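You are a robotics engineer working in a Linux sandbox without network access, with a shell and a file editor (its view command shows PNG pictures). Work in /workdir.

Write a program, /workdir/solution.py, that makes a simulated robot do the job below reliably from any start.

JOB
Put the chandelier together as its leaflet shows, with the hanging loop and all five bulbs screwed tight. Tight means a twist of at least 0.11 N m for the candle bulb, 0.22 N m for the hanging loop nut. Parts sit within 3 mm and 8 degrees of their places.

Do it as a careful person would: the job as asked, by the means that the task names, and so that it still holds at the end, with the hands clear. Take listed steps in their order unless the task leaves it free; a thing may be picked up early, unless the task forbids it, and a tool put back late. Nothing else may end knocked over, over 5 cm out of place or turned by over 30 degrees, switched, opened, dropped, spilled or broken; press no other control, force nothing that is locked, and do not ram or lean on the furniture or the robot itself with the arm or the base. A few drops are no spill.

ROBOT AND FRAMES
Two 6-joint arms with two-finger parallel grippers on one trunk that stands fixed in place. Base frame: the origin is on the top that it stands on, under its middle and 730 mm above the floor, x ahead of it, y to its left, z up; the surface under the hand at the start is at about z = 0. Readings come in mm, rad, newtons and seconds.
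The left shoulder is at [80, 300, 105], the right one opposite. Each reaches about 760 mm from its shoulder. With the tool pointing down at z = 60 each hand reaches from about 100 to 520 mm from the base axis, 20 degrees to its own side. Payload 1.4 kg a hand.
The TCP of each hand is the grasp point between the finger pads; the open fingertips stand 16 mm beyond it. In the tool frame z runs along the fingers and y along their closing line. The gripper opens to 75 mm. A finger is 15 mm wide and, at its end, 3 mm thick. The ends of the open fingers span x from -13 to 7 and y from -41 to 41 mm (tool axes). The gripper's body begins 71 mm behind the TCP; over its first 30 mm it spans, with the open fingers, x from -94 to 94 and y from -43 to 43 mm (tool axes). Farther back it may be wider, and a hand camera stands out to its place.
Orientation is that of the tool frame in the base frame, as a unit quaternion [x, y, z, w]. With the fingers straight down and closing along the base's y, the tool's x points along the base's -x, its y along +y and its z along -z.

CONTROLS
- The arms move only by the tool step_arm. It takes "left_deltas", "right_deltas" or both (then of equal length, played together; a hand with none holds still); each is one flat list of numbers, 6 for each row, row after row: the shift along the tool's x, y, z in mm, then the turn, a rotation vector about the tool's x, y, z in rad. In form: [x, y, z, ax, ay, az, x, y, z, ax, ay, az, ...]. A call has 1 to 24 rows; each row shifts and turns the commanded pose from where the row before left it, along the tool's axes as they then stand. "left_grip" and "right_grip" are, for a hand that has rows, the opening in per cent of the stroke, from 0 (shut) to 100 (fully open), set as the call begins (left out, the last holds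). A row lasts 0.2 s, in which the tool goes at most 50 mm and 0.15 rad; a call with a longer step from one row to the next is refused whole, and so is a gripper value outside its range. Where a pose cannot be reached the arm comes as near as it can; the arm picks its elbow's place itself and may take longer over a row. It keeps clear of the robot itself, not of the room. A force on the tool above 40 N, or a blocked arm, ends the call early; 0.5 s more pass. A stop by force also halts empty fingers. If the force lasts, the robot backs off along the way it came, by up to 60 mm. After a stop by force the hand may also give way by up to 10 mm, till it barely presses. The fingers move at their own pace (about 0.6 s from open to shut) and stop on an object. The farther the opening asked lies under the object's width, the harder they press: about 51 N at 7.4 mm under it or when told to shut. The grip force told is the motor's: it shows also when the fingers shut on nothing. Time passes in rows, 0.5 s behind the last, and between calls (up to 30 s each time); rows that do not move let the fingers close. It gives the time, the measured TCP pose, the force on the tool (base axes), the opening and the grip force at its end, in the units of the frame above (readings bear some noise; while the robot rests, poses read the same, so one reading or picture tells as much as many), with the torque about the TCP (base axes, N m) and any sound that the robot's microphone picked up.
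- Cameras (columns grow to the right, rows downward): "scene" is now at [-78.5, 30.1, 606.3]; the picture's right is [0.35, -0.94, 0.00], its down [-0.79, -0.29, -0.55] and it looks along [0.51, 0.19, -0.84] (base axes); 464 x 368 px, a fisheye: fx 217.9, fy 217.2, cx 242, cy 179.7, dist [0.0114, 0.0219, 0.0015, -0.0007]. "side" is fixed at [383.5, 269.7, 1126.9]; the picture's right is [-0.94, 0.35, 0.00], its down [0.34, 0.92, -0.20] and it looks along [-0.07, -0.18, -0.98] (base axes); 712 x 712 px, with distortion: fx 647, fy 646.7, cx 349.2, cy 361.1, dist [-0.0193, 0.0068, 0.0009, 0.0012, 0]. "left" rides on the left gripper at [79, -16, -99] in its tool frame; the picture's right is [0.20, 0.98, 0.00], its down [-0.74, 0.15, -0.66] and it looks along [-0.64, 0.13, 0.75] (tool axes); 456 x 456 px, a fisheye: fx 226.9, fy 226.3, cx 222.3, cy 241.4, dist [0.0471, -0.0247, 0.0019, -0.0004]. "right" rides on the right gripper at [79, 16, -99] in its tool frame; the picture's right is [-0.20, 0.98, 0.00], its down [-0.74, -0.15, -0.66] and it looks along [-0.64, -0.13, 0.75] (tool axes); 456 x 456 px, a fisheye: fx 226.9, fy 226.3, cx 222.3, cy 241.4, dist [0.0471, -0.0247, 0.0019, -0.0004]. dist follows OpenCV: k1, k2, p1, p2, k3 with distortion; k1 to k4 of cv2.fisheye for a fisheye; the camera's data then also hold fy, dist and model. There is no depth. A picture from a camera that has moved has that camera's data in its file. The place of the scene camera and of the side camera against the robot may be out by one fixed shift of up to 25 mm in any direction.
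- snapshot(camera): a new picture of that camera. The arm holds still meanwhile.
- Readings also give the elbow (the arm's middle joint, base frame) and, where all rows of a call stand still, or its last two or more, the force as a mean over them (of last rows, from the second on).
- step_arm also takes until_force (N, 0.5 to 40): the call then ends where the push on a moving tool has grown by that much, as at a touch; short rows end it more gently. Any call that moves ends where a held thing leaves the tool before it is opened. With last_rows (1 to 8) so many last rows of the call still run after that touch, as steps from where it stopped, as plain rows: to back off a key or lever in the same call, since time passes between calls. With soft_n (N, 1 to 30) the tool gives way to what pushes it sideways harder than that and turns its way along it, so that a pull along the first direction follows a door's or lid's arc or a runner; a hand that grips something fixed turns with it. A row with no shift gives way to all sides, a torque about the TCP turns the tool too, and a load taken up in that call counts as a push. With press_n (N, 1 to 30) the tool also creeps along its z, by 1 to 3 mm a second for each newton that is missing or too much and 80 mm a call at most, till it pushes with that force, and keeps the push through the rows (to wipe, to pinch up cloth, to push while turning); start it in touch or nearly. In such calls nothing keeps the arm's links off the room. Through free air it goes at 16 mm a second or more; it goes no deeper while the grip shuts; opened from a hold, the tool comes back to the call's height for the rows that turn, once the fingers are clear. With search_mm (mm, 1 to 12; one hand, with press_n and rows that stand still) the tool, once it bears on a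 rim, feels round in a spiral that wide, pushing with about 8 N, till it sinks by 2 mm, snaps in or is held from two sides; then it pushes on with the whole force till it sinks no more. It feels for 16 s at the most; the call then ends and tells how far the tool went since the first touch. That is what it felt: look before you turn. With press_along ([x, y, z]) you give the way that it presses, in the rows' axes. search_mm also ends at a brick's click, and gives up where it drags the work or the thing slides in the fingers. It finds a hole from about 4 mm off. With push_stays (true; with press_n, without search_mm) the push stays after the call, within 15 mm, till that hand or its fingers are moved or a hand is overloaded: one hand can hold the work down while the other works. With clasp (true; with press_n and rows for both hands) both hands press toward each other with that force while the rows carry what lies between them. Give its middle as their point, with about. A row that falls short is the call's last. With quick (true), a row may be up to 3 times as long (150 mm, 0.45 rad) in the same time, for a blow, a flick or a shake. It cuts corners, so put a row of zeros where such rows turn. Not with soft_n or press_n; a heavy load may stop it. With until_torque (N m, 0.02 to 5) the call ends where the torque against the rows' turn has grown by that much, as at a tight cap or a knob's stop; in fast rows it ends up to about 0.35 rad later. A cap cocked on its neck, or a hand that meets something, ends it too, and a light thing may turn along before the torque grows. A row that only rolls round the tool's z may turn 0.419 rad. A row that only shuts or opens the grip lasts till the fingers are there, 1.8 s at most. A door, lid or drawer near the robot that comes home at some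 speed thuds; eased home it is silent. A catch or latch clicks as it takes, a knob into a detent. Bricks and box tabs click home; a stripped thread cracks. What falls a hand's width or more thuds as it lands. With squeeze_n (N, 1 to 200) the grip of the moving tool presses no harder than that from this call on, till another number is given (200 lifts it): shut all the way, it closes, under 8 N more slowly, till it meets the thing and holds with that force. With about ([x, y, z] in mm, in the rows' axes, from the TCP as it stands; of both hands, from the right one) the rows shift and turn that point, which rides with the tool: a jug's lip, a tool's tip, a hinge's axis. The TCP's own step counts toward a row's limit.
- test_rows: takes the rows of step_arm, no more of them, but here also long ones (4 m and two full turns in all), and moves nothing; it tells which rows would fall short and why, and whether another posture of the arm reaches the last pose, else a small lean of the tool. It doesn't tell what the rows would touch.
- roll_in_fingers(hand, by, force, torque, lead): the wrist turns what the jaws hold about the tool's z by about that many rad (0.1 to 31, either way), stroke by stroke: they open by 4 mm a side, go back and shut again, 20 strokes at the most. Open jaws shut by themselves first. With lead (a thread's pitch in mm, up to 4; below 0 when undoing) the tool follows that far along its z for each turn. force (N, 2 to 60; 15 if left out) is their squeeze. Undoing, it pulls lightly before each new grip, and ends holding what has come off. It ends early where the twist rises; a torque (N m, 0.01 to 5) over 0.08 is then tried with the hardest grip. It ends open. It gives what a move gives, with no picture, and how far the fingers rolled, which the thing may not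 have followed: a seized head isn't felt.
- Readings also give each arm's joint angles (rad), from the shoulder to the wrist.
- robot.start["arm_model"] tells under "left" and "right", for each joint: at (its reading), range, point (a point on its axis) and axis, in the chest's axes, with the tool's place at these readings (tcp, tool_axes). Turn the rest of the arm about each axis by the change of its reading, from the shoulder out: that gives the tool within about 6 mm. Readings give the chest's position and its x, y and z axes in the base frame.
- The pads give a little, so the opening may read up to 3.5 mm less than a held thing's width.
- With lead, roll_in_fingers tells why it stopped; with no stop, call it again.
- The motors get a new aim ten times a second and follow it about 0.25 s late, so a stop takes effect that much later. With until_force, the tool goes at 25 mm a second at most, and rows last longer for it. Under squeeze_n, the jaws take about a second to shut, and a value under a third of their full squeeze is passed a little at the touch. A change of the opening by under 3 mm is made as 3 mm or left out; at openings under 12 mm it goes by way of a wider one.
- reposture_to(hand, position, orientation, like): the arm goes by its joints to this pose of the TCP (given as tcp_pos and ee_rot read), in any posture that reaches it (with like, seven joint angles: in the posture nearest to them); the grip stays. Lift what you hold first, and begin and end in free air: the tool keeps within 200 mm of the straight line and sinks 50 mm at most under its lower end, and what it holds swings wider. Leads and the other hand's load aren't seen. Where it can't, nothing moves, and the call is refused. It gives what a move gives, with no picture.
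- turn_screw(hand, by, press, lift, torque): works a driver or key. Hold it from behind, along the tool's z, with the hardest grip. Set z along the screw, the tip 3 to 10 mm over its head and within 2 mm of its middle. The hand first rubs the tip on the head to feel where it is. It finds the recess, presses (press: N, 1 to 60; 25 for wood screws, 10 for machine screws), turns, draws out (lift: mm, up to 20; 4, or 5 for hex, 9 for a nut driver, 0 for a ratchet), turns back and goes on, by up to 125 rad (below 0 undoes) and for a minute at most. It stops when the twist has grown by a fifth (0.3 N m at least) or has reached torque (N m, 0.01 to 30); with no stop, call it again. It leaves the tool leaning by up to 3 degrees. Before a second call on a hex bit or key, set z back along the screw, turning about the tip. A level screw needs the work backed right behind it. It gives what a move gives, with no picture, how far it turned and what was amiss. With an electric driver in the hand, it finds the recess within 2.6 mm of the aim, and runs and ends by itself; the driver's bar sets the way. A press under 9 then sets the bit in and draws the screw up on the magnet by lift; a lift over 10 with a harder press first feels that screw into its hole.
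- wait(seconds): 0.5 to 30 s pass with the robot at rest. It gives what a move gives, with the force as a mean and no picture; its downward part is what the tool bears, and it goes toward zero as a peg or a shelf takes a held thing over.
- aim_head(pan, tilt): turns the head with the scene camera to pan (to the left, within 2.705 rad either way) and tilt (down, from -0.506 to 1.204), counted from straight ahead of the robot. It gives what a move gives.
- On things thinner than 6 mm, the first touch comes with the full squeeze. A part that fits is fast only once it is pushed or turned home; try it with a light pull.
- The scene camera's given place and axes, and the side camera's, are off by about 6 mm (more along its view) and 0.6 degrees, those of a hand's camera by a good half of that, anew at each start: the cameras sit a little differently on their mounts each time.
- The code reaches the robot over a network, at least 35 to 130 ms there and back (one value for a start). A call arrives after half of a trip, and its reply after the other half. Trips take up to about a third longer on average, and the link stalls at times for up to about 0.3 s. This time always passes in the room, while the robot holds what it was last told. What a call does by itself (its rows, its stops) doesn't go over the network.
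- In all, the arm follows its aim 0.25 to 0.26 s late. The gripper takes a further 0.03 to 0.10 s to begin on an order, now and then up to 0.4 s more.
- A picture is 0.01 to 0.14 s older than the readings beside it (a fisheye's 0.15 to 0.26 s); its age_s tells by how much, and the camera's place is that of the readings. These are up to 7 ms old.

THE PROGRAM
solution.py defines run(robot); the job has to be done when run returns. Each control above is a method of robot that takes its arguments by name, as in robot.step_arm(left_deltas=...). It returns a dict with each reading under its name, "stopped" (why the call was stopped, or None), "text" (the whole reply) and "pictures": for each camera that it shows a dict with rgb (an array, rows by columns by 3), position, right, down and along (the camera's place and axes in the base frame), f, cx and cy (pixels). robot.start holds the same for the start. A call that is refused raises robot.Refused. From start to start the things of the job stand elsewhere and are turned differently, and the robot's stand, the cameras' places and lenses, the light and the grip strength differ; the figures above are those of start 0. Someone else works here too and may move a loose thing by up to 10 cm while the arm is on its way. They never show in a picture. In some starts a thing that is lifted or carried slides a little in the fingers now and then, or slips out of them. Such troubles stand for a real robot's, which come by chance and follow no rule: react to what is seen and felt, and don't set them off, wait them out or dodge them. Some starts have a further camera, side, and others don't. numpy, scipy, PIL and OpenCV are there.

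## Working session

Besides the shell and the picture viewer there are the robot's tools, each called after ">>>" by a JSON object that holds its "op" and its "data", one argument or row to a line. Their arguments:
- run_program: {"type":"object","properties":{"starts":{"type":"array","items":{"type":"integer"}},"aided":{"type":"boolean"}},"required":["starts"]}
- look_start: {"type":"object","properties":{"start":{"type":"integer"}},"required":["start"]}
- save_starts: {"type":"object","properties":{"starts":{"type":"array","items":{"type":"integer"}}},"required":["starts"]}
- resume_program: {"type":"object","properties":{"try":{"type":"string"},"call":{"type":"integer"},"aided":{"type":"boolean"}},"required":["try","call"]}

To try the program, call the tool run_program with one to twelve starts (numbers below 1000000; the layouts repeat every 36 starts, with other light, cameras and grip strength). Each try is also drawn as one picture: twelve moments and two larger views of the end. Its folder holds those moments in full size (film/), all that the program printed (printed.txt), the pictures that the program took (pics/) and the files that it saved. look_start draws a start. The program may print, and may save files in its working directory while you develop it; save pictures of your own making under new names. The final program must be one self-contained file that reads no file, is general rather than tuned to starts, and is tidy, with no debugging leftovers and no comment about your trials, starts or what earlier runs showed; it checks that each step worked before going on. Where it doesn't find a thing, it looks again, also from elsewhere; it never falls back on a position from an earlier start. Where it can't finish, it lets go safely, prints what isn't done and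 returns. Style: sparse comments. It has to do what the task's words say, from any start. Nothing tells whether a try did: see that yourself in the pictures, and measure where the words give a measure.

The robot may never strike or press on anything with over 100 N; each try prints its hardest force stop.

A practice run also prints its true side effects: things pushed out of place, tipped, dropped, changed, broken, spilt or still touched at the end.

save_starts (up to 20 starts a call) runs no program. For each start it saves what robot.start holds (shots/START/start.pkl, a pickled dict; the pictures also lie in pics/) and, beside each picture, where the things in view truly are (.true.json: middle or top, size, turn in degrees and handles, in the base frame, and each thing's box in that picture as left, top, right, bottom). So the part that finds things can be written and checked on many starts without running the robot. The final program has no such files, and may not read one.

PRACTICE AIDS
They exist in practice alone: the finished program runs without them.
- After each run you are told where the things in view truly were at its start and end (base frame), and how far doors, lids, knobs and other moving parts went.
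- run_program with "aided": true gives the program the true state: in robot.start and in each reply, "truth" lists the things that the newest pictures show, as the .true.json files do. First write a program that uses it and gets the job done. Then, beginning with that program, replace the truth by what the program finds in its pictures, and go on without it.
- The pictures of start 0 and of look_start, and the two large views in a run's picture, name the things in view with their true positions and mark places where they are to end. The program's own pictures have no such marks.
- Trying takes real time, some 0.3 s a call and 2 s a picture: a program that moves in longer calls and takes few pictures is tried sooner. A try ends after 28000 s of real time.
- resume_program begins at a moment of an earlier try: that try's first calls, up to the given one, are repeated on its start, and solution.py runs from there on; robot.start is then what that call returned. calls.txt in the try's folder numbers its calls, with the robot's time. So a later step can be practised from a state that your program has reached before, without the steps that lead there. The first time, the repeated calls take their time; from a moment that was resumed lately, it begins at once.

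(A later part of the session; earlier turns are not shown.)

```bash
cd /workdir && sed -n 621,1150p solution.py
```

```text
        pixels = base[:, None] + steps[:, None] * across[:, None]
        light = view.sample(pixels[:, :, None] + np.array([-1, 0, 1])[:, None] * lengthwise[:, None, None]).mean(2)
        size = norm(light[:, 6:-2] - light[:, 2:-6], axis=-1)
        before, at, after = size[:, :-2], size[:, 1:-1], size[:, 2:]
        peak = (at >= before) & (at > after)
        self.places = self.offsets + np.clip(0.25 * (before - after) / (before - 2 * at + after - 1e-9), -0.3, 0.3)
        contrast = at / (0.004 + 0.22 * np.maximum(light[:, 3:-7], light[:, 7:-3]).mean(-1))
        colour = hues(light) - view.wood
        misfit = misfit_of(colour, self.finish[:, None], 0.4)
        shaded = np.isin(self.finish, (BRASS, WALNUT, GREEN, STEEL, GLASS, CREAM))
        misfit[shaded] = np.minimum(misfit[shaded], 3 + misfit_of(colour[shaded], SHADE, 0.4))
        shiny = self.finish == BRASS
        misfit[shiny] = np.minimum(misfit[shiny], 2 + misfit_of(colour[shiny], GLARE))
        inner, outer = misfit[:, 1:-9], misfit[:, 9:-1]
        likely = 1 / (1 + (inner / 12) ** 2) / (1 + np.clip(inner - outer, 0, 20) / 3)
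        likely[self.crease] = 0.4
        self.strength = peak * contrast ** 2 / (1 + contrast ** 2) * likely * view.shows(pixels[:, 5:-5], 2)

    def rates(self, pivot):
        """Pixels of offset for a shift of the thing and a turn of it about pivot."""
        return np.c_[self.normals, np.cross(self.points - pivot, self.normals)] / self.scale[:, None]

    def score(self, moved, blur):
        """Summed strength for each row of predicted offsets."""
        table = np.pad(self.strength, ((0, 0), (1, 1))).astype(np.float32)
        sharp = table.copy()
        for k in range(1, min(int(5 * blur), len(self.offsets))):
            fade = np.float32(np.exp(-0.5 * (k / 2 / blur) ** 2))
            np.maximum(table[:, k:], fade * sharp[:, :-k], out=table[:, k:])
            np.maximum(table[:, :-k], fade * sharp[:, k:], out=table[:, :-k])
        table[:, [0, -1]] = 0
        k = np.clip((moved - self.offsets[0]) * 2 + 1.5, 0, table.shape[1] - 1).astype(int)
        return table[np.arange(self.count), k].sum(-1)

    def match(self, moved, width):
        """For predicted offsets, the misfit of the likeliest edge and its weight."""
        misfit = self.places - moved[:, None]
        weight = self.strength / (1 + (misfit / width) ** 2) ** 2
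        pick = np.arange(self.count), weight.argmax(1)
        return misfit[pick], weight[pick]


class Fit:
    """Fits unknowns with prior covariance cov to edges, from coarse to fine.

    terms_at(x, reach, spacing) gives pairs of Edges and their pixel rates per unknown.
    """

    def __init__(self, terms_at, cov, reach, trust=1.0):
        self.prior, self.trust = np.linalg.inv(cov), trust
        self.x, self.info = np.zeros(len(cov)), self.prior
        while True:
            self.terms = [t for t in terms_at(self.x, reach, 3.0 if reach < 5 else 4.5) if t[0].count]
            starts = self.guesses(cov, reach) if reach > 3.5 and self.terms else [np.zeros(len(cov))]
            widths = np.geomspace(np.clip(reach / 3, 1.2, 2.5), 1.0, 6)
            _, step, self.info = max((self.descend(s, widths) for s in starts), key=lambda r: r[0])
            self.x = self.x + step
            if reach <= 2.5:
                break
            reach = 2.5 if reach < 8 else 4.0
            cov = np.linalg.inv(self.prior + (self.info - self.prior) / 500)
        self.weights = [edges.match(rates @ step, 1.0)[1] for edges, rates in self.terms]

    def guesses(self, cov, reach):
        steps = RANDOM.standard_normal((int(12 * reach ** 2), len(cov))) @ np.linalg.cholesky(cov).T
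        steps[0] = 0
        score = sum(edges.score(steps @ rates.T, max(reach / 5, 1)) for edges, rates in self.terms)
        return [steps[0], *steps[np.argsort(-score)[:4]]]

    def descend(self, step, widths):
        for width in widths:
            info, pull, total = self.prior.copy(), -self.prior @ self.x, 0
            for edges, rates in self.terms:
                moved = rates @ step
                misfit, weight = edges.match(moved, width)
                weighted = rates.T * weight * self.trust
                info += weighted @ rates
                pull += weighted @ (misfit + moved)
                total += weight.sum()
            step = np.linalg.solve(info, pull)
        return total - 0.5 * (self.x + step) @ self.prior @ (self.x + step), step, info

    def support(self, shape=None, view=None):
        """The share of the visible outline that lies on edges, and its number of points."""
        found = [w[~e.crease] for (e, _), w in zip(self.terms, self.weights)
                 if shape in (None, e.thing.shape) and view in (None, e.view)]
        found = np.concatenate(found + [[]])
        return found.sum() / max(len(found), 1), len(found)


# ---------------------------------------------------------------- what the arms truly do

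ZERO, SAG, PLAY, BASE, MOUNT, LOCAL = (slice(6 * i, 6 * i + 6) for i in range(6))
USUAL_ERRORS = np.r_[[0] * 6, 0, 1, 2, 6, 13, 20, -3.5, -1, -0.6, -1.6, -2, -2, 0, 0, 0, 0, -10, 0, [0] * 12] / 1000
ERROR_SPREAD = np.r_[0.018, 0.015, 0.022, 0.035, 0.04, 0.05, 1e-5, 0.001, 0.003, 0.005, 0.008, 0.02, [0.001] * 6,
                     2.5, 2.5, 2.5, [0.009] * 3, 3, 3, 8, [0.006] * 3, 0.001, 0.001, 0.0012, 0.002, 0.002, 0.002]
MASSES = [(1, 1.3, (0, 0, 132)), (2, 1.0, (122, 0, 30)), (3, 0.45, (0, 0, -44)), (4, 0.35, (0, 0, 0)),
          (5, 0.75, (-9, 0, -76))]


def load(side, q):
    """The torque of gravity on each joint, in N m."""
    poses = link_poses(side, q)
    torque = np.zeros(6)
    for link, mass, centre in MASSES:
        for j in range(link + 1):
            arm = apply(poses[link], centre) - poses[j][:3, 3]
            torque[j] += np.cross(arm, -0.00981 * mass * UP) @ poses[j][:3, AXES[j]]
    return torque


def about(pivot, point):
    """Converts a shift of pivot and a turn about it into those of point."""
    out = np.eye(6)
    out[:3, 3:] = np.cross(point - pivot, np.eye(3))
    return out


class ArmModel:
    """Maps joint readings to true poses, given the arm's errors."""

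    def __init__(self, side, mount):
        self.side, self.told_mount = side, mount
        self.errors = USUAL_ERRORS.copy()
        self.q, self.strain, self.opening = np.zeros(6), np.zeros(6), 75.0

    @property
    def base(self):
        pivot = shift(shoulder(self.side) * [1, 1, 0])
        return pivot @ twist(self.errors[BASE]) @ inverse(pivot)

    @property
    def mount(self):
        return self.told_mount @ twist(self.errors[MOUNT])

    @property
    def posture(self):
        """The true joint angles."""
        return self.q + self.deviation(self.q, self.strain)

    @property
    def tool(self):
        return self.base @ forward(self.side, self.posture)

    def deviation(self, q, strain):
        e = self.errors
        return e[ZERO] + e[SAG] * load(self.side, q) + e[PLAY] * strain + e[LOCAL]

    def joints(self, tool):
        return solve_joints(self.side, inverse(self.base) @ tool, self.errors[ZERO])

    def rates(self, point):
        """How a point that rides on the tool shifts and turns with each error."""
        J = about(forward(self.side, self.q)[:3, 3], point) @ jacobian(self.side, self.q)
        return np.hstack([J, J * load(self.side, self.q), J * self.strain,
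                          about(shoulder(self.side) * [1, 1, 0], point), np.zeros((6, 6)), J])

    def body(self, q=None, margin=0.0):
        """The arm as things."""
        poses = self.base @ np.array(link_poses(self.side, self.posture if q is None else q))
        links = [(SHOULDER, poses[1] @ turn(0, np.pi / 2)), (UPPER_ARM, poses[1]), (FOREARM, poses[2] @ turn(1, 1.331)),
                 (WRIST, poses[3]), (CAMERA, poses[6] @ shift(camera_place(self.side) * [0, 1, 0]))]
        return [Thing(*link, margin=margin) for link in links] + hand_things(poses[6], self.opening, margin)


class Estimate:
    """A Kalman filter over both arms' errors and the poses of the frame, the board and one part."""
    PLACES = {"left": slice(0, 36), "right": slice(36, 72), "frame": slice(72, 75), "board": slice(75, 78),
              "part": slice(78, 84)}
    SIZE = 84

    def __init__(self, models):
        self.models = models
        self.frame, self.board = Thing(FRAME, EYE, "frame", 1.5), Thing(BOARD, EYE, "board")
        self.landmarks, self.last, self.mounted = [], {}, {}
        self.jig = {Thing(shape, T, *(("peg", 0.0) if k else ("slab", -1.5))): T
                    for k, (shape, T, _) in enumerate(BOARD.members)}
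        self.part, self.holder, self.anchor = None, None, EYE
        self.cov = np.diag(np.r_[ERROR_SPREAD, ERROR_SPREAD, [1, 1, 0.01] * 2, np.ones(6)] ** 2)
        self.set(np.r_[USUAL_ERRORS, USUAL_ERRORS, np.zeros(12)])

    def set(self, x=None):
        self.x = self.x if x is None else x
        for side, model in self.models.items():
            model.errors = self.x[self.PLACES[side]]
        for thing in (self.frame, self.board):
            u, v, yaw = self.x[self.PLACES[thing.kind]]
            thing.pose = shift(u, v, BOARD_TOP) @ turn(2, yaw)
        for base, riders in ((self.frame, self.mounted), (self.board, self.jig)):
            for thing, place in riders.items():
                thing.pose = base.pose @ place
        if self.part:
            self.part.pose = self.carrier() @ moved(self.part, self.anchor, self.x[self.PLACES["part"]])

    def carrier(self):
        if self.holder in self.models:
            return self.models[self.holder].tool
        return self.frame.pose if self.holder else EYE

    def find_mount(self, side, view):
        """Finds from the fingers' silhouettes how a camera sits on its hand."""
        model, k = self.models[side], np.arange(self.SIZE)[self.PLACES[side]][MOUNT]
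        hand = hand_things(EYE, model.opening)

        def terms_at(x, reach, spacing):
            view.pose, terms = model.told_mount @ twist(x), []
            for finger in hand[:2]:
                edges = Edges(view, finger, reach, hand, spacing)
                edges.crease |= finger.hides(view.eye + 2.5 * (edges.points + edges.normals - view.eye), view.eye, -0.2)
                edges.strength[edges.crease] = 0
                terms.append((edges, -edges.rates(view.eye) @ np.kron(np.eye(2), view.pose[:3, :3])))
            return terms

        fit = max((Fit(terms_at, self.cov[np.ix_(k, k)], 30, 0.15) for _ in range(3)), key=Fit.support)
        self.x[k], self.cov[np.ix_(k, k)] = fit.x, np.linalg.inv(fit.info)
        self.set()

    def doubt_arm(self, side, times):
        k = np.arange(self.SIZE)[self.PLACES[side]][LOCAL]
        self.cov[k, k] += (times * ERROR_SPREAD[LOCAL]) ** 2

    def put(self, thing, place, mm):
        self.x[self.PLACES[thing.kind]] = place
        self.set()
        self.doubt(thing, mm)
        if thing not in self.landmarks:
            self.landmarks.append(thing)

    def doubt(self, thing, mm):
        """Allows for a landmark having moved by about so much."""
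        k = self.PLACES[thing.kind]
        self.cov[k, k] += np.diag([mm, mm, mm / (150 if thing is self.frame else 400)]) ** 2

    def follow(self, part, holder=None, mm=2.0, rad=0.06):
        """Tracks this part from now on: at rest, in a hand or on the frame."""
        k = self.PLACES["part"]
        self.part, self.holder = part, holder
        self.x[k] = self.cov[k] = self.cov[:, k] = 0
        self.cov[k, k] = np.eye(6) * 1e-8
        if part:
            self.anchor = inverse(self.carrier()) @ part.pose
            self.doubt_part(mm, rad)

    def doubt_part(self, mm, rad):
        k = self.PLACES["part"]
        self.cov[k, k] += freedom(self.part.kind, inverse(self.carrier()) @ self.part.pose, mm, rad)

    def travel(self, side):
        """The part of an arm's error that depends on its posture fades as it moves."""
        q = self.models[side].q
        keep = np.exp(-norm(q - self.last.get(side, q)) / 0.6 - 0.03)
        self.last[side] = q
        k = np.arange(self.SIZE)[self.PLACES[side]][LOCAL]
        self.x[k] *= keep
        self.cov[k] *= keep
        self.cov[:, k] *= keep
        self.cov[k, k] += (1 - keep ** 2) * ERROR_SPREAD[LOCAL] ** 2
        self.set()

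    def pose_view(self, view):
        model = self.models[view.side]
        tool = model.tool
        view.pose = tool @ model.mount
        view.blockers = hand_things(tool, model.opening) + view.other_arm

    def part_rates(self):
        rates = np.zeros((6, self.SIZE))
        rates[:, self.PLACES["part"]] = np.kron(np.eye(2), self.carrier()[:3, :3])
        if self.holder in self.models:
            rates[:, self.PLACES[self.holder]] = self.models[self.holder].rates(self.part.centre)
        elif self.holder:
            rates[:, self.PLACES["frame"]] = about(self.frame.pose[:3, 3], self.part.centre)[:, [0, 1, 5]]
        return rates

    def terms(self, view, others, reach, spacing):
        self.pose_view(view)
        arm, tracked = self.PLACES[view.side], self.landmarks + [self.part] * bool(self.part)
        others = [t for t in (*tracked, *self.mounted, *others) if t is not self.board]
        camera = np.zeros((6, self.SIZE))
        camera[:, arm] = self.models[view.side].rates(view.eye)
        camera[:, arm][:, MOUNT] = np.kron(np.eye(2), view.pose[:3, :3])
        terms = []
        for thing in tracked:
            edges = Edges(view, thing, reach, others + list(self.jig) * (thing is self.part), spacing)
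            rates = -edges.rates(view.eye) @ camera
            if thing is self.part:
                rates += edges.rates(thing.centre) @ self.part_rates()
            else:
                rates[:, self.PLACES[thing.kind]] = edges.rates(thing.pose[:3, 3])[:, [0, 1, 5]]
            terms.append((edges, rates))
        return terms

    def trial(self, view, others=()):
        """Fits the landmarks and the part to a picture, without taking the result over."""
        start, cov = self.x.copy(), self.cov

        def terms_at(x, reach, spacing):
            self.set(start + x)
            return self.terms(view, others, reach, spacing)

        spreads = [np.percentile(((r @ cov) * r).sum(1), 80) for e, r in terms_at(0, 0.5, 12) if e.count]
        fit = Fit(terms_at, cov, np.clip(2.5 * np.sqrt(max(spreads, default=0)) + 1.5, 2.5, 24), 0.5)
        self.set(start)
        self.pose_view(view)
        return fit

    def accept(self, view, fit):
        self.set(self.x + fit.x)
        cov = np.linalg.inv(fit.info)
        self.cov = (cov + cov.T) / 2
        self.pose_view(view)


# ---------------------------------------------------------------- finding things

CELL = 3.0
CORNER = np.array([-30.0, -720.0])
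CELLS = (288, 480)
LEVELS = np.arange(6.0, 67, BOARD_TOP)
SURE, LIKELY = 0.4, 0.25
RESTING_TILTS = {"vase": [0, 1.87], "ball": [0, 1.571], "sleeve": [0, 1.571], "bulb": [1.6], "loop": [0, 1.84]}


def plan_points(z, stride=1):
    i, j = (np.mgrid[:CELLS[0]:stride, :CELLS[1]:stride] + (stride - 1) / 2) * CELL
    return np.stack([i + CORNER[0], j + CORNER[1], np.full(i.shape, z)], -1)


class Plan:
    """Level slices through the scene, on which the views vote with the colours they see."""

    def __init__(self, views, levels, others=()):
        self.views, self.levels, self.maps, self.cache = views, levels, [], {}
        middle = plan_points(np.mean(levels), 6)
        self.weights = []
        for view in views:
            near = norm(middle - view.eye, axis=-1)
            seen = near < 750
            seen[seen] = view.sees(middle[seen], others)
            weight = cv2.erode(seen * (view.eye[2] / near * 300 / near) ** 2, np.ones((2, 2)))
            self.weights.append(cv2.resize(weight.astype(np.float32), CELLS[::-1]))
            self.maps.append([view.project(plan_points(z, 4)).astype(np.float32) for z in levels])

    def slices(self, finishes):
        key = tuple(finishes)
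        if key not in self.cache:
            total = np.zeros((len(self.levels), *CELLS), np.float32)
            for view, weight, maps in zip(self.views, self.weights, self.maps):
                chance = view.chance(finishes)
                for layer, pixels in zip(total, maps):
                    layer += weight * cv2.remap(chance, cv2.resize(pixels, CELLS[::-1]), None, cv2.INTER_LINEAR)
            self.cache[key] = total / (sum(self.weights) + 0.05)
        return self.cache[key]

    def vote(self, shape, finishes, attitude, yaws, band=(5, 13)):
        """How well the shape, so posed and turned by the best of yaws, fits at each cell; and that yaw."""
        n = int((shape.radius + norm(apply(attitude, shape.centre)[:2]) + band[1]) / CELL)
        grid = np.mgrid[-n:n + 1, -n:n + 1, :1].transpose(3, 1, 2, 0) * CELL
        d = shape.distance(apply(inverse(attitude), grid + self.levels[:, None, None, None] * UP))
        inside, around = d < 1.5, (d > band[0]) & (d < band[1])
        kernels = (inside / max(inside.sum(), 1) - around / around.sum()).astype(np.float32)
        best, which = np.full(CELLS, -1, np.float32), np.zeros(CELLS, np.float32)
        for yaw in yaws:
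            spin = cv2.getRotationMatrix2D((n, n), np.degrees(yaw), 1)
            score = sum(cv2.filter2D(layer, -1, cv2.warpAffine(k, spin, k.shape), borderType=cv2.BORDER_CONSTANT)
                        for layer, k in zip(self.slices(finishes), kernels) if k.any())
            which[score > best] = yaw
            best = np.maximum(best, score)
        return best, which

    def best_place(self, shape, finishes, z, yaws, allowed=True, band=(5, 13)):
        score, yaw = self.vote(shape, finishes, shift(0, 0, z), yaws, band)
        cell = np.unravel_index((score * allowed).argmax(), CELLS)
        return np.r_[CORNER + np.multiply(cell, CELL), yaw[cell]]


def attitudes(kind, tumbled):
    """The ways a part can rest on a level top, each with the headings worth trying."""
    headings = np.arange(16) * np.pi / 8
    tilts = RESTING_TILTS.get(kind, [0])
    if tumbled:
        tilts = tilts + [np.pi] * (kind == "vase") + [1.571, np.pi] * (FINISHES[kind] == [BRASS])
    out = []
    for tilt in tilts:
        T = turn(1, tilt)
        low = apply(T, SKINS[kind])[:, 2].min()
        count = 16 if np.sin(tilt) > 0.5 and kind not in ("ball", "sleeve") else 1
        count = 8 if (kind, tilt) in (("loop", 0), ("sleeve", 1.571)) else count
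        out.append((shift(-apply(T, SHAPES[kind].centre) * [1, 1, 0] - UP * low) @ T, headings[:count]))
    return out


def all_attitudes(part):
    """The part's pose with its axis in all directions."""
    rise = np.linspace(1, 0 if part.kind == "ball" else -1, 40)
    axes = np.stack([np.sqrt(1 - rise ** 2) * f(2.4 * np.arange(40)) for f in (np.cos, np.sin)] + [rise], 1)
    return [along(part.centre, axis) @ turn(2, np.pi / 2) @ shift(-part.shape.centre) for axis in axes]


def on_board(board, points, margin=0.0):
    return (abs(apply(inverse(board.pose), points)[..., :2]) < BOARD_SIZE + margin).all(-1)


def peaks(score, least, count):
    top = (score >= cv2.dilate(score, np.ones((9, 9)))) & (score > least)
    cells = np.argwhere(top)[np.argsort(-score[top])]
    return [tuple(c) for c in cells[:count]]


def candidates(plan, board, kind, allowed, count, tumbled):
    """Likely poses of parts of one kind: for each spot, one pose per attitude, the best first."""
    high = on_board(board, plan_points(0))
    scores, yaws, poses = [], [], []
    for T, headings in attitudes(kind, tumbled):
        low, up = (plan.vote(SHAPES[kind], FINISHES[kind], shift(0, 0, z) @ T, headings) for z in (0, BOARD_TOP))
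        scores.append(np.where(high, up[0], low[0]))
        yaws.append(np.where(high, up[1], low[1]))
        poses.append(T)
    out = []
    for i, j in peaks(np.max(scores, 0) * allowed, 0.06, count):
        found = []
        for score, yaw, T in zip(scores, yaws, poses):
            i0, j0 = max(i - 4, 0), max(j - 4, 0)
            window = score[i0:i + 5, j0:j + 5]
            cell = tuple(np.add(np.unravel_index(window.argmax(), window.shape), (i0, j0)))
            place = shift(*(CORNER + np.multiply(cell, CELL)), BOARD_TOP * high[cell])
            found.append((float(score[cell]), place @ turn(2, yaw[cell]) @ T))
        out.append(sorted(found, key=lambda f: -f[0]))
    return out


def freedom(kind, pose, mm, rad):
    """Covariance of a part's pose; a turn about its own axis matters only for the loop."""
    across = np.eye(3) - (0 if kind == "loop" else 0.97) * np.outer(pose[:3, 2], pose[:3, 2])
    cov = np.diag(np.r_[np.ones(3) * mm, np.ones(3) * rad]) ** 2
    cov[3:, 3:] = across @ cov[3:, 3:] @ across
    return cov


def moved(thing, pose, x):
    """The pose after a shift and a turn about the thing's centre."""
    middle = shift(thing.shape.centre)
    return nudged(pose @ middle, x) @ inverse(middle)


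def fit_thing(thing, views, others, cov, reach):
    start = thing.pose

    def terms_at(x, reach, spacing):
        thing.pose = moved(thing, start, x)
        edges = [Edges(view, thing, reach, others, spacing) for view in views]
        return [(e, e.rates(thing.centre)) for e in edges]

    fit = Fit(terms_at, cov, reach, 0.5)
    thing.pose = moved(thing, start, fit.x)
    return fit


def coloured(thing, views, others=()):
    """The share of a part that shows its own colour."""
    points, shares = apply(thing.pose, SKINS[thing.kind][::2]), []
    for view in views:
        pixels = view.project(points[view.sees(points, [o for o in others if o is not thing])]).round().astype(int)
        shares += list(view.chances[FINISHES[thing.kind][0], pixels[:, 1], pixels[:, 0]] / 255)
    return np.mean(shares) if shares else 0.0


def nearest_views(views, point, others, count):
    probes = point + np.r_[np.eye(3), -np.eye(3)] * 12
    share = np.array([v.sees(probes, others).mean() / norm(v.eye - point) for v in views])
    return [views[i] for i in np.argsort(-share)[:count] if share[i] > 0]


def is_apart(part, things):
    return all(norm(t.centre - part.centre) > 20 and t.distance(part.centre) > 4 for t in things)


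def find_parts(views, board, wanted, known, tumbled, least):
    """Finds up to the wanted number of each kind, beside the known things. Also gives the guesses that fell short."""
    plan = Plan(views, LEVELS, known)
    allowed = cv2.blur(plan.slices([PLY, PINE])[0], (25, 25)) > 0.25
    jig = [Thing(shape, board.pose @ T) for shape, T, _ in BOARD.members]
    parts, doubtful, guesses = [], [], []
    for kind in wanted:
        alike = sum(count for other, count in COUNTS.items() if FINISHES[other] == FINISHES[kind])
        spots = candidates(plan, board, kind, allowed, alike + 4, tumbled)
        guesses += [(spot[0][0], kind, [T for vote, T in spot if vote > 0.5 * spot[0][0]]) for spot in spots]

    def is_wanted(part):
        return sum(t.kind == part.kind for t in parts) < wanted[part.kind] and is_apart(part, known + parts)

    for x, y in PEGS[3][1]:
        cup = Thing(SHAPES["cup"], board.pose @ shift(x, y, 8), "cup")
        if is_wanted(cup) and coloured(cup, nearest_views(views, cup.centre, known, 4), known) > 0.42:
            parts.append(cup)
    for vote, kind, poses in sorted(guesses, key=lambda g: -g[0]):
        part, others = Thing(SHAPES[kind], poses[0], kind), known + parts + jig
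        if not is_wanted(part) or not (near := nearest_views(views, part.centre, others, 4)):
            continue
        if kind in ("bulb", "vase"):
            poses += [moved(part, T, np.r_[0, 0, 0, 0, 0, np.pi]) for T in poses if T[2, 2] < 0.5]
        sight = unit((part.centre - np.mean([view.eye for view in near], 0)) * [1, 1, 0])
        score, part = best_fit(kind, poses, near, others)
        if score < SURE:
            poses = [part.pose] + [shift(d * sight) @ T for d in (-24, -12, 12) for T in poses]
            score, part = best_fit(kind, poses, near, others)
        if score > least and is_wanted(part):
            swap_ends(part, near, others)
            parts.append(part)
        elif score + vote / 2 > 0.22:
            doubtful.append((score + vote / 2, part))
    return parts, [part for _, part in sorted(doubtful, key=lambda d: -d[0]) if is_wanted(part)]


def find_leaflet(views, others):
    front = box((0, -210, 0), (24, 210, 12), PAPER)
    plan = Plan(views, np.array([8.0]), others)
    x, y, yaw = plan.best_place(front, [GLASS, CREAM], 0, np.linspace(-0.6, 0.6, 25), plan_points(0)[..., 0] > 450)
    leaflet = Thing(LEAFLET, shift(x, y, 0) @ turn(2, yaw), "leaflet")
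    cov = np.diag([12, 20, 0.1, 1e-3, 1e-3, 0.04]) ** 2
    fit_thing(leaflet, nearest_views(views, leaflet.centre, others, 3), others, cov, 12)
    return leaflet


def best_fit(kind, poses, views, others):
    """The best score of a part that is fitted from each of these poses, and that part."""
    results = []
    for pose in poses:
        part = Thing(SHAPES[kind], pose, kind)
        wide = np.clip(1500 / min((norm(v.eye - part.centre) for v in views), default=500), 7, 12)
```

```bash
cd /workdir && sed -n 1151,1660p solution.py
```

```text
        for mm, rad, reach in ((4, 0.3 if FINISHES[kind] == [BRASS] else 0.2, wide), (1.5, 0.12, 2.5)):
            fit = fit_thing(part, views, others, freedom(kind, part.pose, mm, rad), reach)
        results.append((fit.support()[0] * np.sqrt(coloured(part, views, others)), part))
    return max(results, key=lambda r: r[0] * bore_bonus(r[1], views, others))


def score_at(part, views, others):
    """The score of a part as it is posed."""
    fit = fit_thing(Thing(part.shape, part.pose), views, others, freedom(part.kind, part.pose, 0.05, 1e-3), 2.5)
    return fit.support()[0] * np.sqrt(coloured(part, views, others))


def bore_bonus(part, views, others):
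    """From 1 to 2, the darker than its rim the bore of a column part looks."""
    bonus, circle = 1, turn(2, np.arange(12) * np.pi / 6)[:, :3, 0]
    for view in views if part.kind in COLUMN else []:
        end = UP * (part.axis @ (view.eye - part.centre) > 0) * 2 * part.shape.centre[2]
        points = apply(part.pose, np.r_[2.5 * circle, 7.2 * circle] + end)
        if view.sees(points, others).all() and not part.hides(points, view.eye).any():
            bore, rim = np.log(view.sample(view.project(points)).sum(1) + 0.01).reshape(2, -1)
            bonus += np.clip(np.median(rim) - bore.mean(), 0, 1) / len(views)
    return bonus


def swap_ends(part, views, others):
    """Turns a bulb's pose end for end if its outline and its dark cap speak for that. Tells whether it did."""
    def lightness(view, points):
        return np.median(np.log(view.sample(view.project(points)).sum(1) + 0.01))

    def tried(pose):
        score, bulb = best_fit("bulb", [pose], views, others)
        for view, (height, sign) in itertools.product(views, ((5, 1), (79, -1))):
            end = apply(bulb.pose, np.outer(height + np.array([-2, 0, 2]), UP))
            if view.sees(end + 10 * unit(view.eye - end), [*others, bulb]).all():
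                dark = lightness(view, apply(bulb.pose, SKINS["bulb"])) - lightness(view, end)
                score *= np.exp(0.4 * sign * (np.clip(dark, 0, 1) - 0.5) / len(views))
        return score, bulb.pose

    if part.kind != "bulb":
        return False
    (score, _), (rival, pose) = tried(part.pose), tried(part.pose @ shift(2 * part.shape.centre) @ FLIP)
    if rival > 1.1 * score:
        part.pose = pose
    return part.pose is pose


def make_out(part, views, others):
    """Like best_fit, from all the ways in which a part may rest on the table or the others, about where it is."""
    near, middle = [t for t in others if t.distance(part.centre) < 80], shift(part.shape.centre)

    def gap(pose):
        points = apply(pose, SKINS[part.kind])
        return min([points[:, 2].min(), *(t.distance(points).min() for t in near)])

    def tried(pose):
        for _ in range(3):
            pose = shift(0, 0, -np.clip(gap(pose), -5, 5)) @ pose
        score, found = best_fit(part.kind, [pose], views, others)
        score *= bore_bonus(found, views, others)
        misfit = gap(found.pose)
        return score / (1 + (max(abs(misfit) - 2, 0) / (4 if misfit < 0 else 10)) ** 2), found

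    results = [tried(pose) for pose in [part.pose] + all_attitudes(part)]
    for scatter in (1, 2, 1, 2, 1):
        results.sort(key=lambda r: -r[0])
        poses = [found.pose @ middle @ flip @ inverse(middle) for _, found in results[:3] for flip in (EYE, FLIP) * 2]
        results += [tried(moved(part, pose, scatter * RANDOM.normal(0, [2] * 3 + [0.1] * 3))) for pose in poses]
    return max(results, key=lambda r: r[0])


def slides(part, tool):
    """Poses to which a held part may have slid and swung between the pads."""
    local = inverse(tool) @ part.pose
    pads = shift(local[:3, 3] + local[:3, 2] * ((8 * UP - local[:3, 3]) @ local[:3, 2]))
    swing = 0.05 if part.kind == "ball" else 0.9
    moves = shift(RANDOM.normal(0, (4, 0, 4), (25, 3))) @ turn(1, np.linspace(-swing, swing, 25))
    if part.kind == "loop":
        moves = np.array([*moves, *map(twist, RANDOM.normal(0, (2, 0, 2, 0.3, 0.2, 0.3), (25, 6)))])
    return [part.pose, *(tool @ pads @ moves @ inverse(pads) @ local)]


# ---------------------------------------------------------------- moving an arm

BAND = np.array([8.5, 6, 18, 21, 20, 13.5]) / 1000
BAND_PER_LOAD = np.array([0, 2.2, 0, 0, 0, 0]) / 1000
JITTER = np.array([0.9, 2, 2.2, 2, 1.7, 1.8]) / 1000
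SUBSETS = np.array(list(itertools.product([0, 1], repeat=6)))
STROKE = 75.0
AMPLE = 30.0
ASTRAY = 0.35


class Stuck(Exception):
    """A step didn't work out."""


def gaps(centres, radii, things):
    """For each row of balls, the least room to each thing, up to AMPLE."""
    room = np.full((len(centres), len(things)), AMPLE)
    low, high = centres.min(1) - radii.max(), centres.max(1) + radii.max()
    for k, thing in enumerate(things):
        centre, reach = thing.centre, thing.shape.radius + thing.margin + AMPLE
        rows = np.flatnonzero(norm(np.clip(centre, low, high) - centre, axis=1) < reach)
        rel = centres[rows] - centre
        i, j = np.nonzero(np.einsum("ijk,ijk->ij", rel, rel) < (reach + radii) ** 2)
        if len(i):
            np.minimum.at(room[:, k], rows[i], thing.distance(centres[rows[i], j]) - radii[j] - thing.margin)
    return room


def placed(poses, balls):
    return balls[:, :3] @ np.swapaxes(poses[:, :3, :3], 1, 2) + poses[:, None, :3, 3]


def between(waypoints, step=0.03):
    """Postures close together along straight joint moves."""
    waypoints = np.array(waypoints)
    k, t = spread(abs(np.diff(waypoints, axis=0)).max(1), step)
    return np.vstack([waypoints[k] + t[:, None] * (waypoints[k + 1] - waypoints[k]), waypoints[-1]])


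class Arm(ArmModel):
    """An arm that is led by its joints, each of which trails its aim by a dead band."""

    def __init__(self, robot, side):
        super().__init__(side, EYE)
        self.robot, self.reply, self.other = robot, robot.start, None
        self.aim, self.band, self.unsure = self.told_joints(), BAND.copy(), np.zeros(6, bool)
        self.read(robot.start)
        tool = shift(robot.start[side + "_tcp_pos"])
        tool[:3, :3] = Rotation.from_quat(robot.start[side + "_ee_rot"]).as_matrix()
        self.told_mount = inverse(tool) @ View(robot.start["pictures"][side]).told
        self.woods, self.shunned, self.grip, self.squeeze = [], [], STROKE, 200

    def told_joints(self):
        q = np.array(self.reply[self.side + "_joint angles"])[[0, 1, 3, 4, 5, 6]] - np.r_[0, 0, 1, 1, 1, 0] * np.pi / 2
        return q * ([-1, 1, 1, 1, 1, 1] if self.side == "left" else [1, 1, 1, 1, -1, -1])

    def read(self, reply):
        self.reply = reply
        self.q, self.opening = self.told_joints(), reply[self.side + "_gripper_width"]
        self.strain = np.clip((self.aim - self.q) / 0.012, -1, 1)

    def snap(self):
        view = View(self.robot.snapshot(camera=self.side)["pictures"][self.side])
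        self.q = solve_joints(self.side, view.told @ inverse(self.told_mount))[0]
        view.side, view.state = self.side, (self.q, self.strain, self.opening)
        return view

    def rooms(self, qs, things, opening=None, cargo=()):
        """For each posture, the room to each thing, the table and the robot. Cargo is points on the tool."""
        qs = np.reshape(qs, (-1, 6))
        bare = hand_balls(self.side, self.opening if opening is None else opening)
        hand = np.vstack([bare, np.insert(np.reshape(cargo, (-1, 3)), 3, 0, axis=1)])
        out = [np.zeros((0, len(things) + 2))]
        for first in range(0, len(qs), 500):
            poses = self.base @ np.array(link_poses(self.side, qs[first:first + 500]))
            groups = [(poses[6], hand)] + [(poses[k], np.array(b, float)) for k, b in LINK_BALLS.items()]
            centres = np.concatenate([placed(*group) for group in groups], 1)
            radii = np.concatenate([balls[:, 3] for _, balls in groups])
            told = forward(self.side, qs[first:first + 500] - self.errors[ZERO])
            own = np.c_[UPPER_ARM.distance(placed(inverse(poses[1]) @ poses[6], hand[::-3])) - hand[::-3, 3] - 15,
                        gaps(placed(told, bare), bare[:, 3], GUARDS)]
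            out.append(np.c_[gaps(centres, radii, things), (centres[..., 2] - radii).min(1) + 2, own.min(1)])
        return np.concatenate(out)

    def clearance(self, qs, things, opening=None, cargo=()):
        return self.rooms(qs, things, opening, cargo).min(1)

    def gap(self, qs, things):
        """The least room to these things alone."""
        return self.rooms(qs, things)[:, :-2].min()

    def play(self, aims, **options):
        """Runs rows through these aims. Tells whether they ran to their end."""
        for first in range(0, len(aims), 24):
            poses = forward(self.side, [self.aim, *aims[first:first + 24]])
            rows = [untwist(T) for T in inverse(poses[:-1]) @ poses[1:]]
            try:
                reply = self.robot.step_arm(**{self.side + "_deltas": np.concatenate(rows).tolist()}, **options)
            except self.robot.Refused as refusal:
                raise Stuck(refusal) from None
            self.aim = np.array(aims[first:first + 24][-1])
            self.read(reply)
            if reply["stopped"]:
                # A stop sets the commanded poses of both arms to the measured ones.
                self.aim, self.other.aim = self.q.copy(), self.other.q.copy()
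            elif short := re.search(r"\(row (\d+):.*? short by ([\d.]+) mm and ([\d.]+) rad", reply["text"]):
                asked, lacking = poses[int(short[1])], [[float(short[2])], [float(short[3])]]
                back = offset(asked, forward(self.side, self.q)).reshape(2, 3)
                back = unit(back) * np.minimum(norm(back, axis=1, keepdims=True), lacking)
                self.aim = solve_joints(self.side, nudged(asked, back.ravel()))[0]
            elif abs(self.aim - self.q).max() < ASTRAY:
                continue
            if abs(self.aim - self.q).max() > ASTRAY:
                self.aim = self.q.copy()
            self.unsure[:] = True
            return False
        return True

    def move(self, postures, speed=40.0, free=True, **options):
        """Goes through true postures at speed mm a row. In free air it learns the dead bands."""
        aims, last, lag, run = [self.aim], self.posture, (self.aim - self.q) * (speed < 25), np.zeros(6)
        for goal in postures:
            way = np.sign(goal - last) * (abs(goal - last) > 1e-6)
            for q, slack in ((last, 0.75), (goal, 1)):
                band = self.band + BAND_PER_LOAD * abs(load(self.side, q))
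                lead = np.clip(lag * way, band, band + 0.008) * slack
                aim = np.clip(q - self.deviation(q, way) + way * lead, LOW - 0.025, HIGH + 0.025)
                aims.append(np.where((aim - aims[-1]) * way > 0, aim, aims[-1]) if slack < 1 else
                            np.where(way, aim, aims[-1]))
            run = np.where(run * way < 0, 0, run) + goal - last
            lag, last = lag * (abs(goal - last) < 0.01), goal
        fine = np.vstack([self.aim, between(aims, 0.01)])
        poses = forward(self.side, fine)
        shifts = norm(np.diff(poses[:, :3, 3], axis=0), axis=1)
        turns = norm(np.diff(poses[:, :3, :3], axis=0), axis=(1, 2)) / np.sqrt(2)
        time = np.r_[0, np.cumsum(np.maximum(shifts / speed, turns / min(0.135, speed / 100)) + 1e-9)]
        pace = np.ones(int(np.ceil(time[-1])))
        if len(pace) > 2:
            pace = np.r_[0.3, 0.7, pace[2:], 0.7, 0.3]
        ticks = np.cumsum(pace) / pace.sum() * time[-1]
        rows = np.stack([np.interp(ticks, time, joint) for joint in fine.T], 1)
        done = self.play([*rows, rows[-1]], **options)
        if not done and "until_torque" not in options and "left the tool" not in self.reply["text"]:
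            self.shunned.append(rows[-1])
        if done and free:
            surplus, far = (self.aim - self.q - way * band) * abs(way), run * way > 0.01
            self.unsure |= abs(surplus * far).max() > 0.045
            found = surplus * (far & self.unsure)
            surplus = np.clip(np.where(far | (surplus * way > 0.006), surplus - found, 0), -0.02, 0.02)
            self.aim, self.unsure = self.aim - found - 0.5 * surplus, self.unsure & ~far
            self.band = np.clip(self.band + 0.12 * surplus * way, 0.4 * BAND - 0.002, 1.6 * BAND + 0.004)
        return done

    def line(self, goal):
        """Postures that take the tool straight to the goal pose."""
        start = self.tool
        way = offset(start, goal)
        count = int(max(norm(way[:3]) / 15, norm(way[3:]) / 0.1)) + 1
        qs, room = self.joints(np.array([nudged(start, way * (k + 1) / count) for k in range(count)]))
        if room.min() < min(-0.03, self.joints(start)[1] - 0.01):
            raise Stuck("out of reach")
        return qs

    def adjust(self, point, error, tolerance, free=True):
        """Shifts and turns a point of the tool by error, with as few joints as will do."""
        J = about(self.tool[:3, 3], point) @ jacobian(self.side, self.posture) / np.array(tolerance)[:, None]
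        wish = error / tolerance
        A = J * SUBSETS[:, None]
        steps = np.linalg.solve(np.swapaxes(A, 1, 2) @ A + 100 * np.eye(6), (wish @ A)[..., None])[..., 0]
        scatter = JITTER * np.where(steps * self.strain < 0, 2, 1) * SUBSETS
        cost = ((steps @ J.T - wish) ** 2).sum(1) + scatter ** 2 @ (J ** 2).sum(0)
        step = steps[cost.argmin()]
        if step.any():
            self.move([self.posture + step], 12, free)
        return step.any()

    def set_grip(self, opening, squeeze=200):
        self.grip, self.squeeze = opening, squeeze
        self.play([self.aim], squeeze_n=squeeze, **self.grip_order(opening))

    def grip_order(self, opening):
        return {} if opening is None else {self.side + "_grip": float(np.clip(100 * opening / STROKE, 0, 100))}

    def route(self, goal, things, cargo=(), opening=None):
        """Waypoints to a posture that keep clear of things, or None."""
        start = self.posture
        ends = self.rooms([start, goal], things, opening, cargo)

        def is_clear(waypoints, berth):
            for step in (0.25, 0.025):
                qs = between(waypoints, step)
                away = np.stack([abs(qs - start).max(1), abs(qs - goal).max(1)], 1)
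                needed = np.minimum((ends - 2 + 60 * away[..., None]).min(1), berth)
                if (self.rooms(qs, things, opening, cargo) < needed).any():
                    return False
            return True

        def lifted(q, count):
            T = forward(self.side, q)
            strays = RANDOM.normal(0, (50, 50, 0, 0.35, 0.35, 0.35), (count, 6)) * RANDOM.uniform(0.2, 1.3, (count, 1))
            ups = [shift(0, 0, RANDOM.uniform(20, 260)) @ nudged(T, stray) for stray in strays]
            raised = q + RANDOM.normal((0, -0.5, 0.2, 0, 0, 0), 0.3, (count, 6)) * RANDOM.uniform(0.2, 1.2, (count, 1))
            tools = RANDOM.permutation([*ups, *forward(self.side, raised)])
            qs, room = solve_joints(self.side, tools, self.errors[ZERO])
            qs = qs[room > 0.03]
            return list(qs[self.clearance(qs, things, opening, cargo) > 12])

        def length(vias):
            return abs(np.diff([start, *vias, goal], axis=0) * [1.5, 1.5, 1.2, 1, 0.8, 0.7]).max(1).sum()

        def sampled(ways, count):
            """From the shortest way to the longest, ever more thinly."""
            ways = sorted(ways, key=length)
            return [ways[k] for k in np.unique(np.arange(count) ** 2 * len(ways) // count ** 2) if ways]

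        for berth, count in ((20, 50), (12, 120), (6, 300)):
            if is_clear([start, goal], berth):
                return [goal]
            first, last = lifted(start, count), lifted(goal, count)
            for way in sampled(([via] for via in first + last + lifted((start + goal) / 2, count)), count // 2):
                if is_clear([start, *way, goal], berth):
                    return [*way, goal]
            first = [v for v in first[:count // 4] if is_clear([start, v], berth)]
            last = [v for v in last[:count // 4] if is_clear([v, goal], berth)]
            for way in sampled(itertools.product(first, last), count // 2):
                if is_clear(way, berth):
                    return [*way, goal]
        return None


# ---------------------------------------------------------------- choosing grips

# Per kind: the squeeze, and where the pads may close on it (height, width there, cost).
HOLDS = {"foot": (30, [(7, 54, 0)]), "vase": (20, [(15, 43.8, 0)]), "ball": (15, [(17, 38.4, 0)]),
         "neck": (22, [(6.5, 32, 0)]), "loop": (32, [(RING_HEIGHT, 37.2, 0), (12, 25.8, 0), (6, 25.8, 0.3)]),
         "cup": (10, [(9.5, 52, 0)]), "sleeve": (9, [(12, 25, 0), (28, 25, 0), (44, 25, 0)]),
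         "bulb": (18, [(43, 35, 0), (34, 34.4, 0.8), (52, 34, 0.8)])}
PADS = [((-4, 0, 2), 0), ((-1.5, 0, 8), 0.3), ((2, 0, 12.5), 0.9), ((1.5, 0, 15), 3)]
TILTS = np.radians(np.arange(-180, 180, 7.5))
HEADING_STEP = np.pi / 18
HEADINGS = turn(2, np.arange(36) * HEADING_STEP)
HOVER, WIDE, NARROW = 9.0, 16.0, 8.0

# Per screwed kind: how far above home its thread takes and tightening may begin, and its lead per rad.
# Then the height of the grip for turning; and for tightening the squeeze, how far the hand bears down to
# keep the frame from turning along, and the moment to be read, which includes the joints' friction.
Thread = namedtuple("Thread", "start near lead grip squeeze press tight")
THREADS = {"bulb": Thread(7.6, 1.2, 0.38, 43, 30, 0, 0.38), "loop": Thread(6, 0.7, 0.24, 19, 50, 8, 0.52)}


def hold_at(height, tilt, pad=PADS[0][0]):
    """The tool's pose in a part's frame, with the pads at this height on its axis."""
    return tool_pose((0, 0, height), 0, tilt) @ shift(-np.array(pad))


class Grips:
    """The ways to hold a kind of part, and the cost of taking each from every side of its axis."""

    def __init__(self, kind):
        self.squeeze, places = HOLDS[kind]
        ways = [(hold_at(h, tilt, pad), width, cost + extra)
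                for (h, width, cost), (pad, extra), tilt in itertools.product(places, PADS, TILTS)]
        if kind == "loop":
            ring = shift(0, 0, RING_HEIGHT)
            ways += [(ring @ turn(0, skew) @ inverse(ring) @ hold, width, cost + 0.8)
                     for hold, width, cost in ways if width > 30 and 0 < cost < 1 for skew in (-0.6, -0.3, 0.3, 0.6)]
        ways = [w for w in ways if self.is_clean(kind, *w[:2])]
        self.poses, self.widths, self.costs = map(np.array, zip(*ways))
        self.side_costs = np.zeros((len(ways), len(HEADINGS)))
        for costs, (hold, width, _) in zip(self.side_costs, ways if kind == "loop" else []):
            all_round = width < 30 and all(self.is_clean(kind, R @ hold, width) for R in HEADINGS[3:18:3])
            costs[np.arange(36) % 18 > 0] = 2 if all_round else np.inf

    @staticmethod
    def is_clean(kind, hold, width):
        """Whether the fingers touch the part nowhere else."""
        points = apply(inverse(hold), SKINS[kind])
        return min(t.distance(points).min() for t in hand_things(EYE, width + 5)) > 1


def widened(width, extra):
    return np.minimum(width + extra, STROKE)


GRIPS = {kind: Grips(kind) for kind in SHAPES}


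def effort(arm, tools, things, opening, wanted=True):
    """The cost of each tool pose: infinite if out of reach or blocked, nought if there is room to spare."""
    cost = np.full(tools.shape[:-2], np.inf)
    for value in np.unique(opening):
        ok = wanted & (opening == value) & (cost > 0)
        balls = hand_balls(arm.side, value)
        ok[ok] = (tools[ok][:, 2] @ np.insert(balls[:, :3], 3, 1, axis=1).T - balls[:, 3]).min(1) > -1.5
        qs, room = arm.joints(tools[ok])
        ok[ok] = room > 0.04
        qs, room = qs[room > 0.04], room[room > 0.04]
        gap = arm.clearance(qs, things, value)
        cramped = np.maximum(7 - gap, 0) ** 2 / 8
        strained = np.maximum(0.22 - room, 0) ** 2 * 100 + qs[:, 4:] ** 2 @ [0.15, 0.06]
        strained += np.maximum(-0.6 - qs[:, 2], 0) ** 2 * 25
        strained += np.maximum(-SIDES[arm.side] * qs[:, 0] - 1.15, 0) ** 2 * 70
        strained += sum(5 * np.exp(-((qs - q) ** 2).sum(1) / 0.15) for q in arm.shunned)
        cost[ok] = np.where(gap > 0.8, cramped + strained, np.inf)
    return cost


def flips(kind, pose):
    """The poses that look just like this one."""
    middle = shift(SHAPES[kind].centre)
    return [pose] + [pose @ middle @ FLIP @ inverse(middle)] * (kind in ("sleeve", "ball"))


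class Seat:
    """Where a part goes: its pose on a base when home, and how far above that it first meets the base."""

    def __init__(self, kind, base, local, depth=0.0):
        self.kind, self.base, self.local, self.depth = kind, base, local, depth
        self.screwed = kind in THREADS and base.kind == "frame"
        self.sides = ~GRIPS[kind].side_costs.any(0) | (local[2, 2] > 0.9)

    def pose(self, height=0.0):
        return shift(0, 0, height) @ self.base.pose @ self.local

    @property
    def mouth(self):
        return self.pose(self.depth)

    def spin(self, part):
        local = inverse(self.pose()) @ part.pose
        return np.arctan2(local[1, 0], local[0, 0])


def swing_counts(free):
    """For each heading, how many steps the tool can turn clockwise from it."""
    count, run = np.zeros(free.shape, int), free
    for k in range(1, free.shape[-1] // 2 + 4):
        run = run & np.roll(free, k, -1)
        count += run
    return count


def seat_efforts(arm, seat, holds, widths, things, wanted=True):
    """For each hold and heading: the cost of putting the part on, and the height at which to let go."""
    opening = widened(np.max(widths), NARROW)
    turned = HEADINGS @ holds[:, None]
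    cost = effort(arm, seat.pose(seat.depth + HOVER) @ turned, things, opening, wanted & seat.sides)
    if seat.screwed:
        start = THREADS[seat.kind].start
        lower = effort(arm, seat.pose(start) @ turned, things, opening, cost < np.inf)
        swing = swing_counts(lower < 4)
        short = np.where(swing > 1, np.maximum(10 - swing, 0) ** 2 / 10 + 6 * (swing < 3), np.inf)
        return np.maximum(cost, lower) + short, np.full(cost.shape, start)
    best, release = np.full(cost.shape, np.inf), np.zeros(cost.shape)
    for height in np.linspace(max(seat.depth - 12, 0), 0, int(seat.depth / 12) + 1):
        cost = np.maximum(cost, effort(arm, seat.pose(height) @ turned, things, opening, cost < best))
        total = cost + (height / 25) ** 2
        release[total < best] = height
        best = np.minimum(best, total)
    return best, release


def pick_efforts(arm, kind, pose, things, wanted):
    """For each grip and side: the cost of taking the part so, and the opening to come with."""
    grips = GRIPS[kind]
    tools = pose @ HEADINGS @ grips.poses[:, None]
    openings = [widened(grips.widths[:, None], extra) for extra in (WIDE, NARROW)]
    wanted = wanted[:, None] & (grips.side_costs < np.inf)
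    wide = effort(arm, tools, things, openings[0], wanted)
    narrow = effort(arm, tools, things, openings[1], wanted & (wide > 1.5))
    return np.minimum(wide, narrow) + grips.costs[:, None] + grips.side_costs, np.where(wide <= narrow, *openings)


def way_out(arm, tool, things, opening, cargo=(), lengths=(6, 14, 26, 42)):
    """The direction in which the tool best leaves this pose, and the room on that way."""
    back = -tool[:3, 2]
    ways = np.vstack([UP, unit(UP + back), back, *(unit(HEADINGS[::3, :3, 0] + UP * rise) for rise in (1.7, 0.35))])
    qs, room = arm.joints(shift(ways[:, None] * np.array(lengths)[:, None]) @ tool)
    gap = arm.clearance(qs, things, opening, cargo).reshape(room.shape)
    gap = np.where(room > 0.02, np.minimum(gap, 5), -9).min(1)
    best = (gap - 0.02 * np.arange(len(ways))).argmax()
    return ways[best], gap[best]


class Pick:
    """A way to get at a part that is taken to have this pose, and the seat it is to go to or the push to give it."""

    def __init__(self, cost, arm, part, pose, hold, width, opening, seat, push=None):
        self.cost, self.arm, self.part, self.pose = cost, arm, part, pose
        self.hold, self.width, self.opening, self.seat, self.push = hold, width, opening, seat, push

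    def find_ways(self, things):
        """Works out the ways in and out; tells whether there are any."""
        tool, kind = self.pose @ self.hold, self.part.kind
        self.way_in, room_in = way_out(self.arm, tool, things, self.opening)
        others = [t for t in things if t is not self.part]
        self.way_up, room_up = way_out(self.arm, tool, others, self.width, apply(inverse(self.hold), SKINS[kind]))
        return room_in > 0.3 and (room_up > -1 or not self.seat)


def cheapest(picks):
    return min(filter(None, picks), key=lambda p: p.cost, default=None)


def best_pick(arm, part, seat, things, onward):
    """The cheapest pick, given the onward cost of each grip; None if there is none."""
    grips, options = GRIPS[part.kind], []
    for pose in flips(part.kind, part.pose):
        cost, opening = pick_efforts(arm, part.kind, pose, things, onward < np.inf)
        cost += onward[:, None]
        for g, side in zip(*np.unravel_index(np.argsort(cost, None)[:12], cost.shape)):
            if cost[g, side] < np.inf:
                hold = HEADINGS[side] @ grips.poses[g]
                options.append(Pick(cost[g, side], arm, part, pose, hold, grips.widths[g], opening[g, side], seat))
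    return next((p for p in sorted(options, key=lambda p: p.cost) if p.find_ways(things)), None)


def vantage(arm, target, across, things, ranges=(170, 230, 300), rises=(0.15, 0.5)):
    """A tool pose from which the camera sees the target well, looking along the level direction across."""
    bearing, far, rise, aside, tilt = np.array(list(itertools.product(
        np.arange(24) * np.pi / 12, ranges, rises, (-0.6, 0, 0.6), (0.25, 0.55, 0.85)))).T
    eyes = target + far[:, None] * unit(np.stack([-np.cos(bearing), -np.sin(bearing), rise], 1))
    tools = tool_pose(eyes, bearing + aside, tilt) @ shift(-arm.mount[:3, 3])
    tools = np.concatenate([arm.tool[None], tools])
    qs, room = arm.joints(tools)
    cameras = tools @ arm.mount
    sight = target - cameras[:, :3, 3]
    cost = norm(sight, axis=1) / (abs(unit(sight[:, :2]) @ across[:2]) + 0.01) + 25 * abs(qs - arm.posture).max(1)
```

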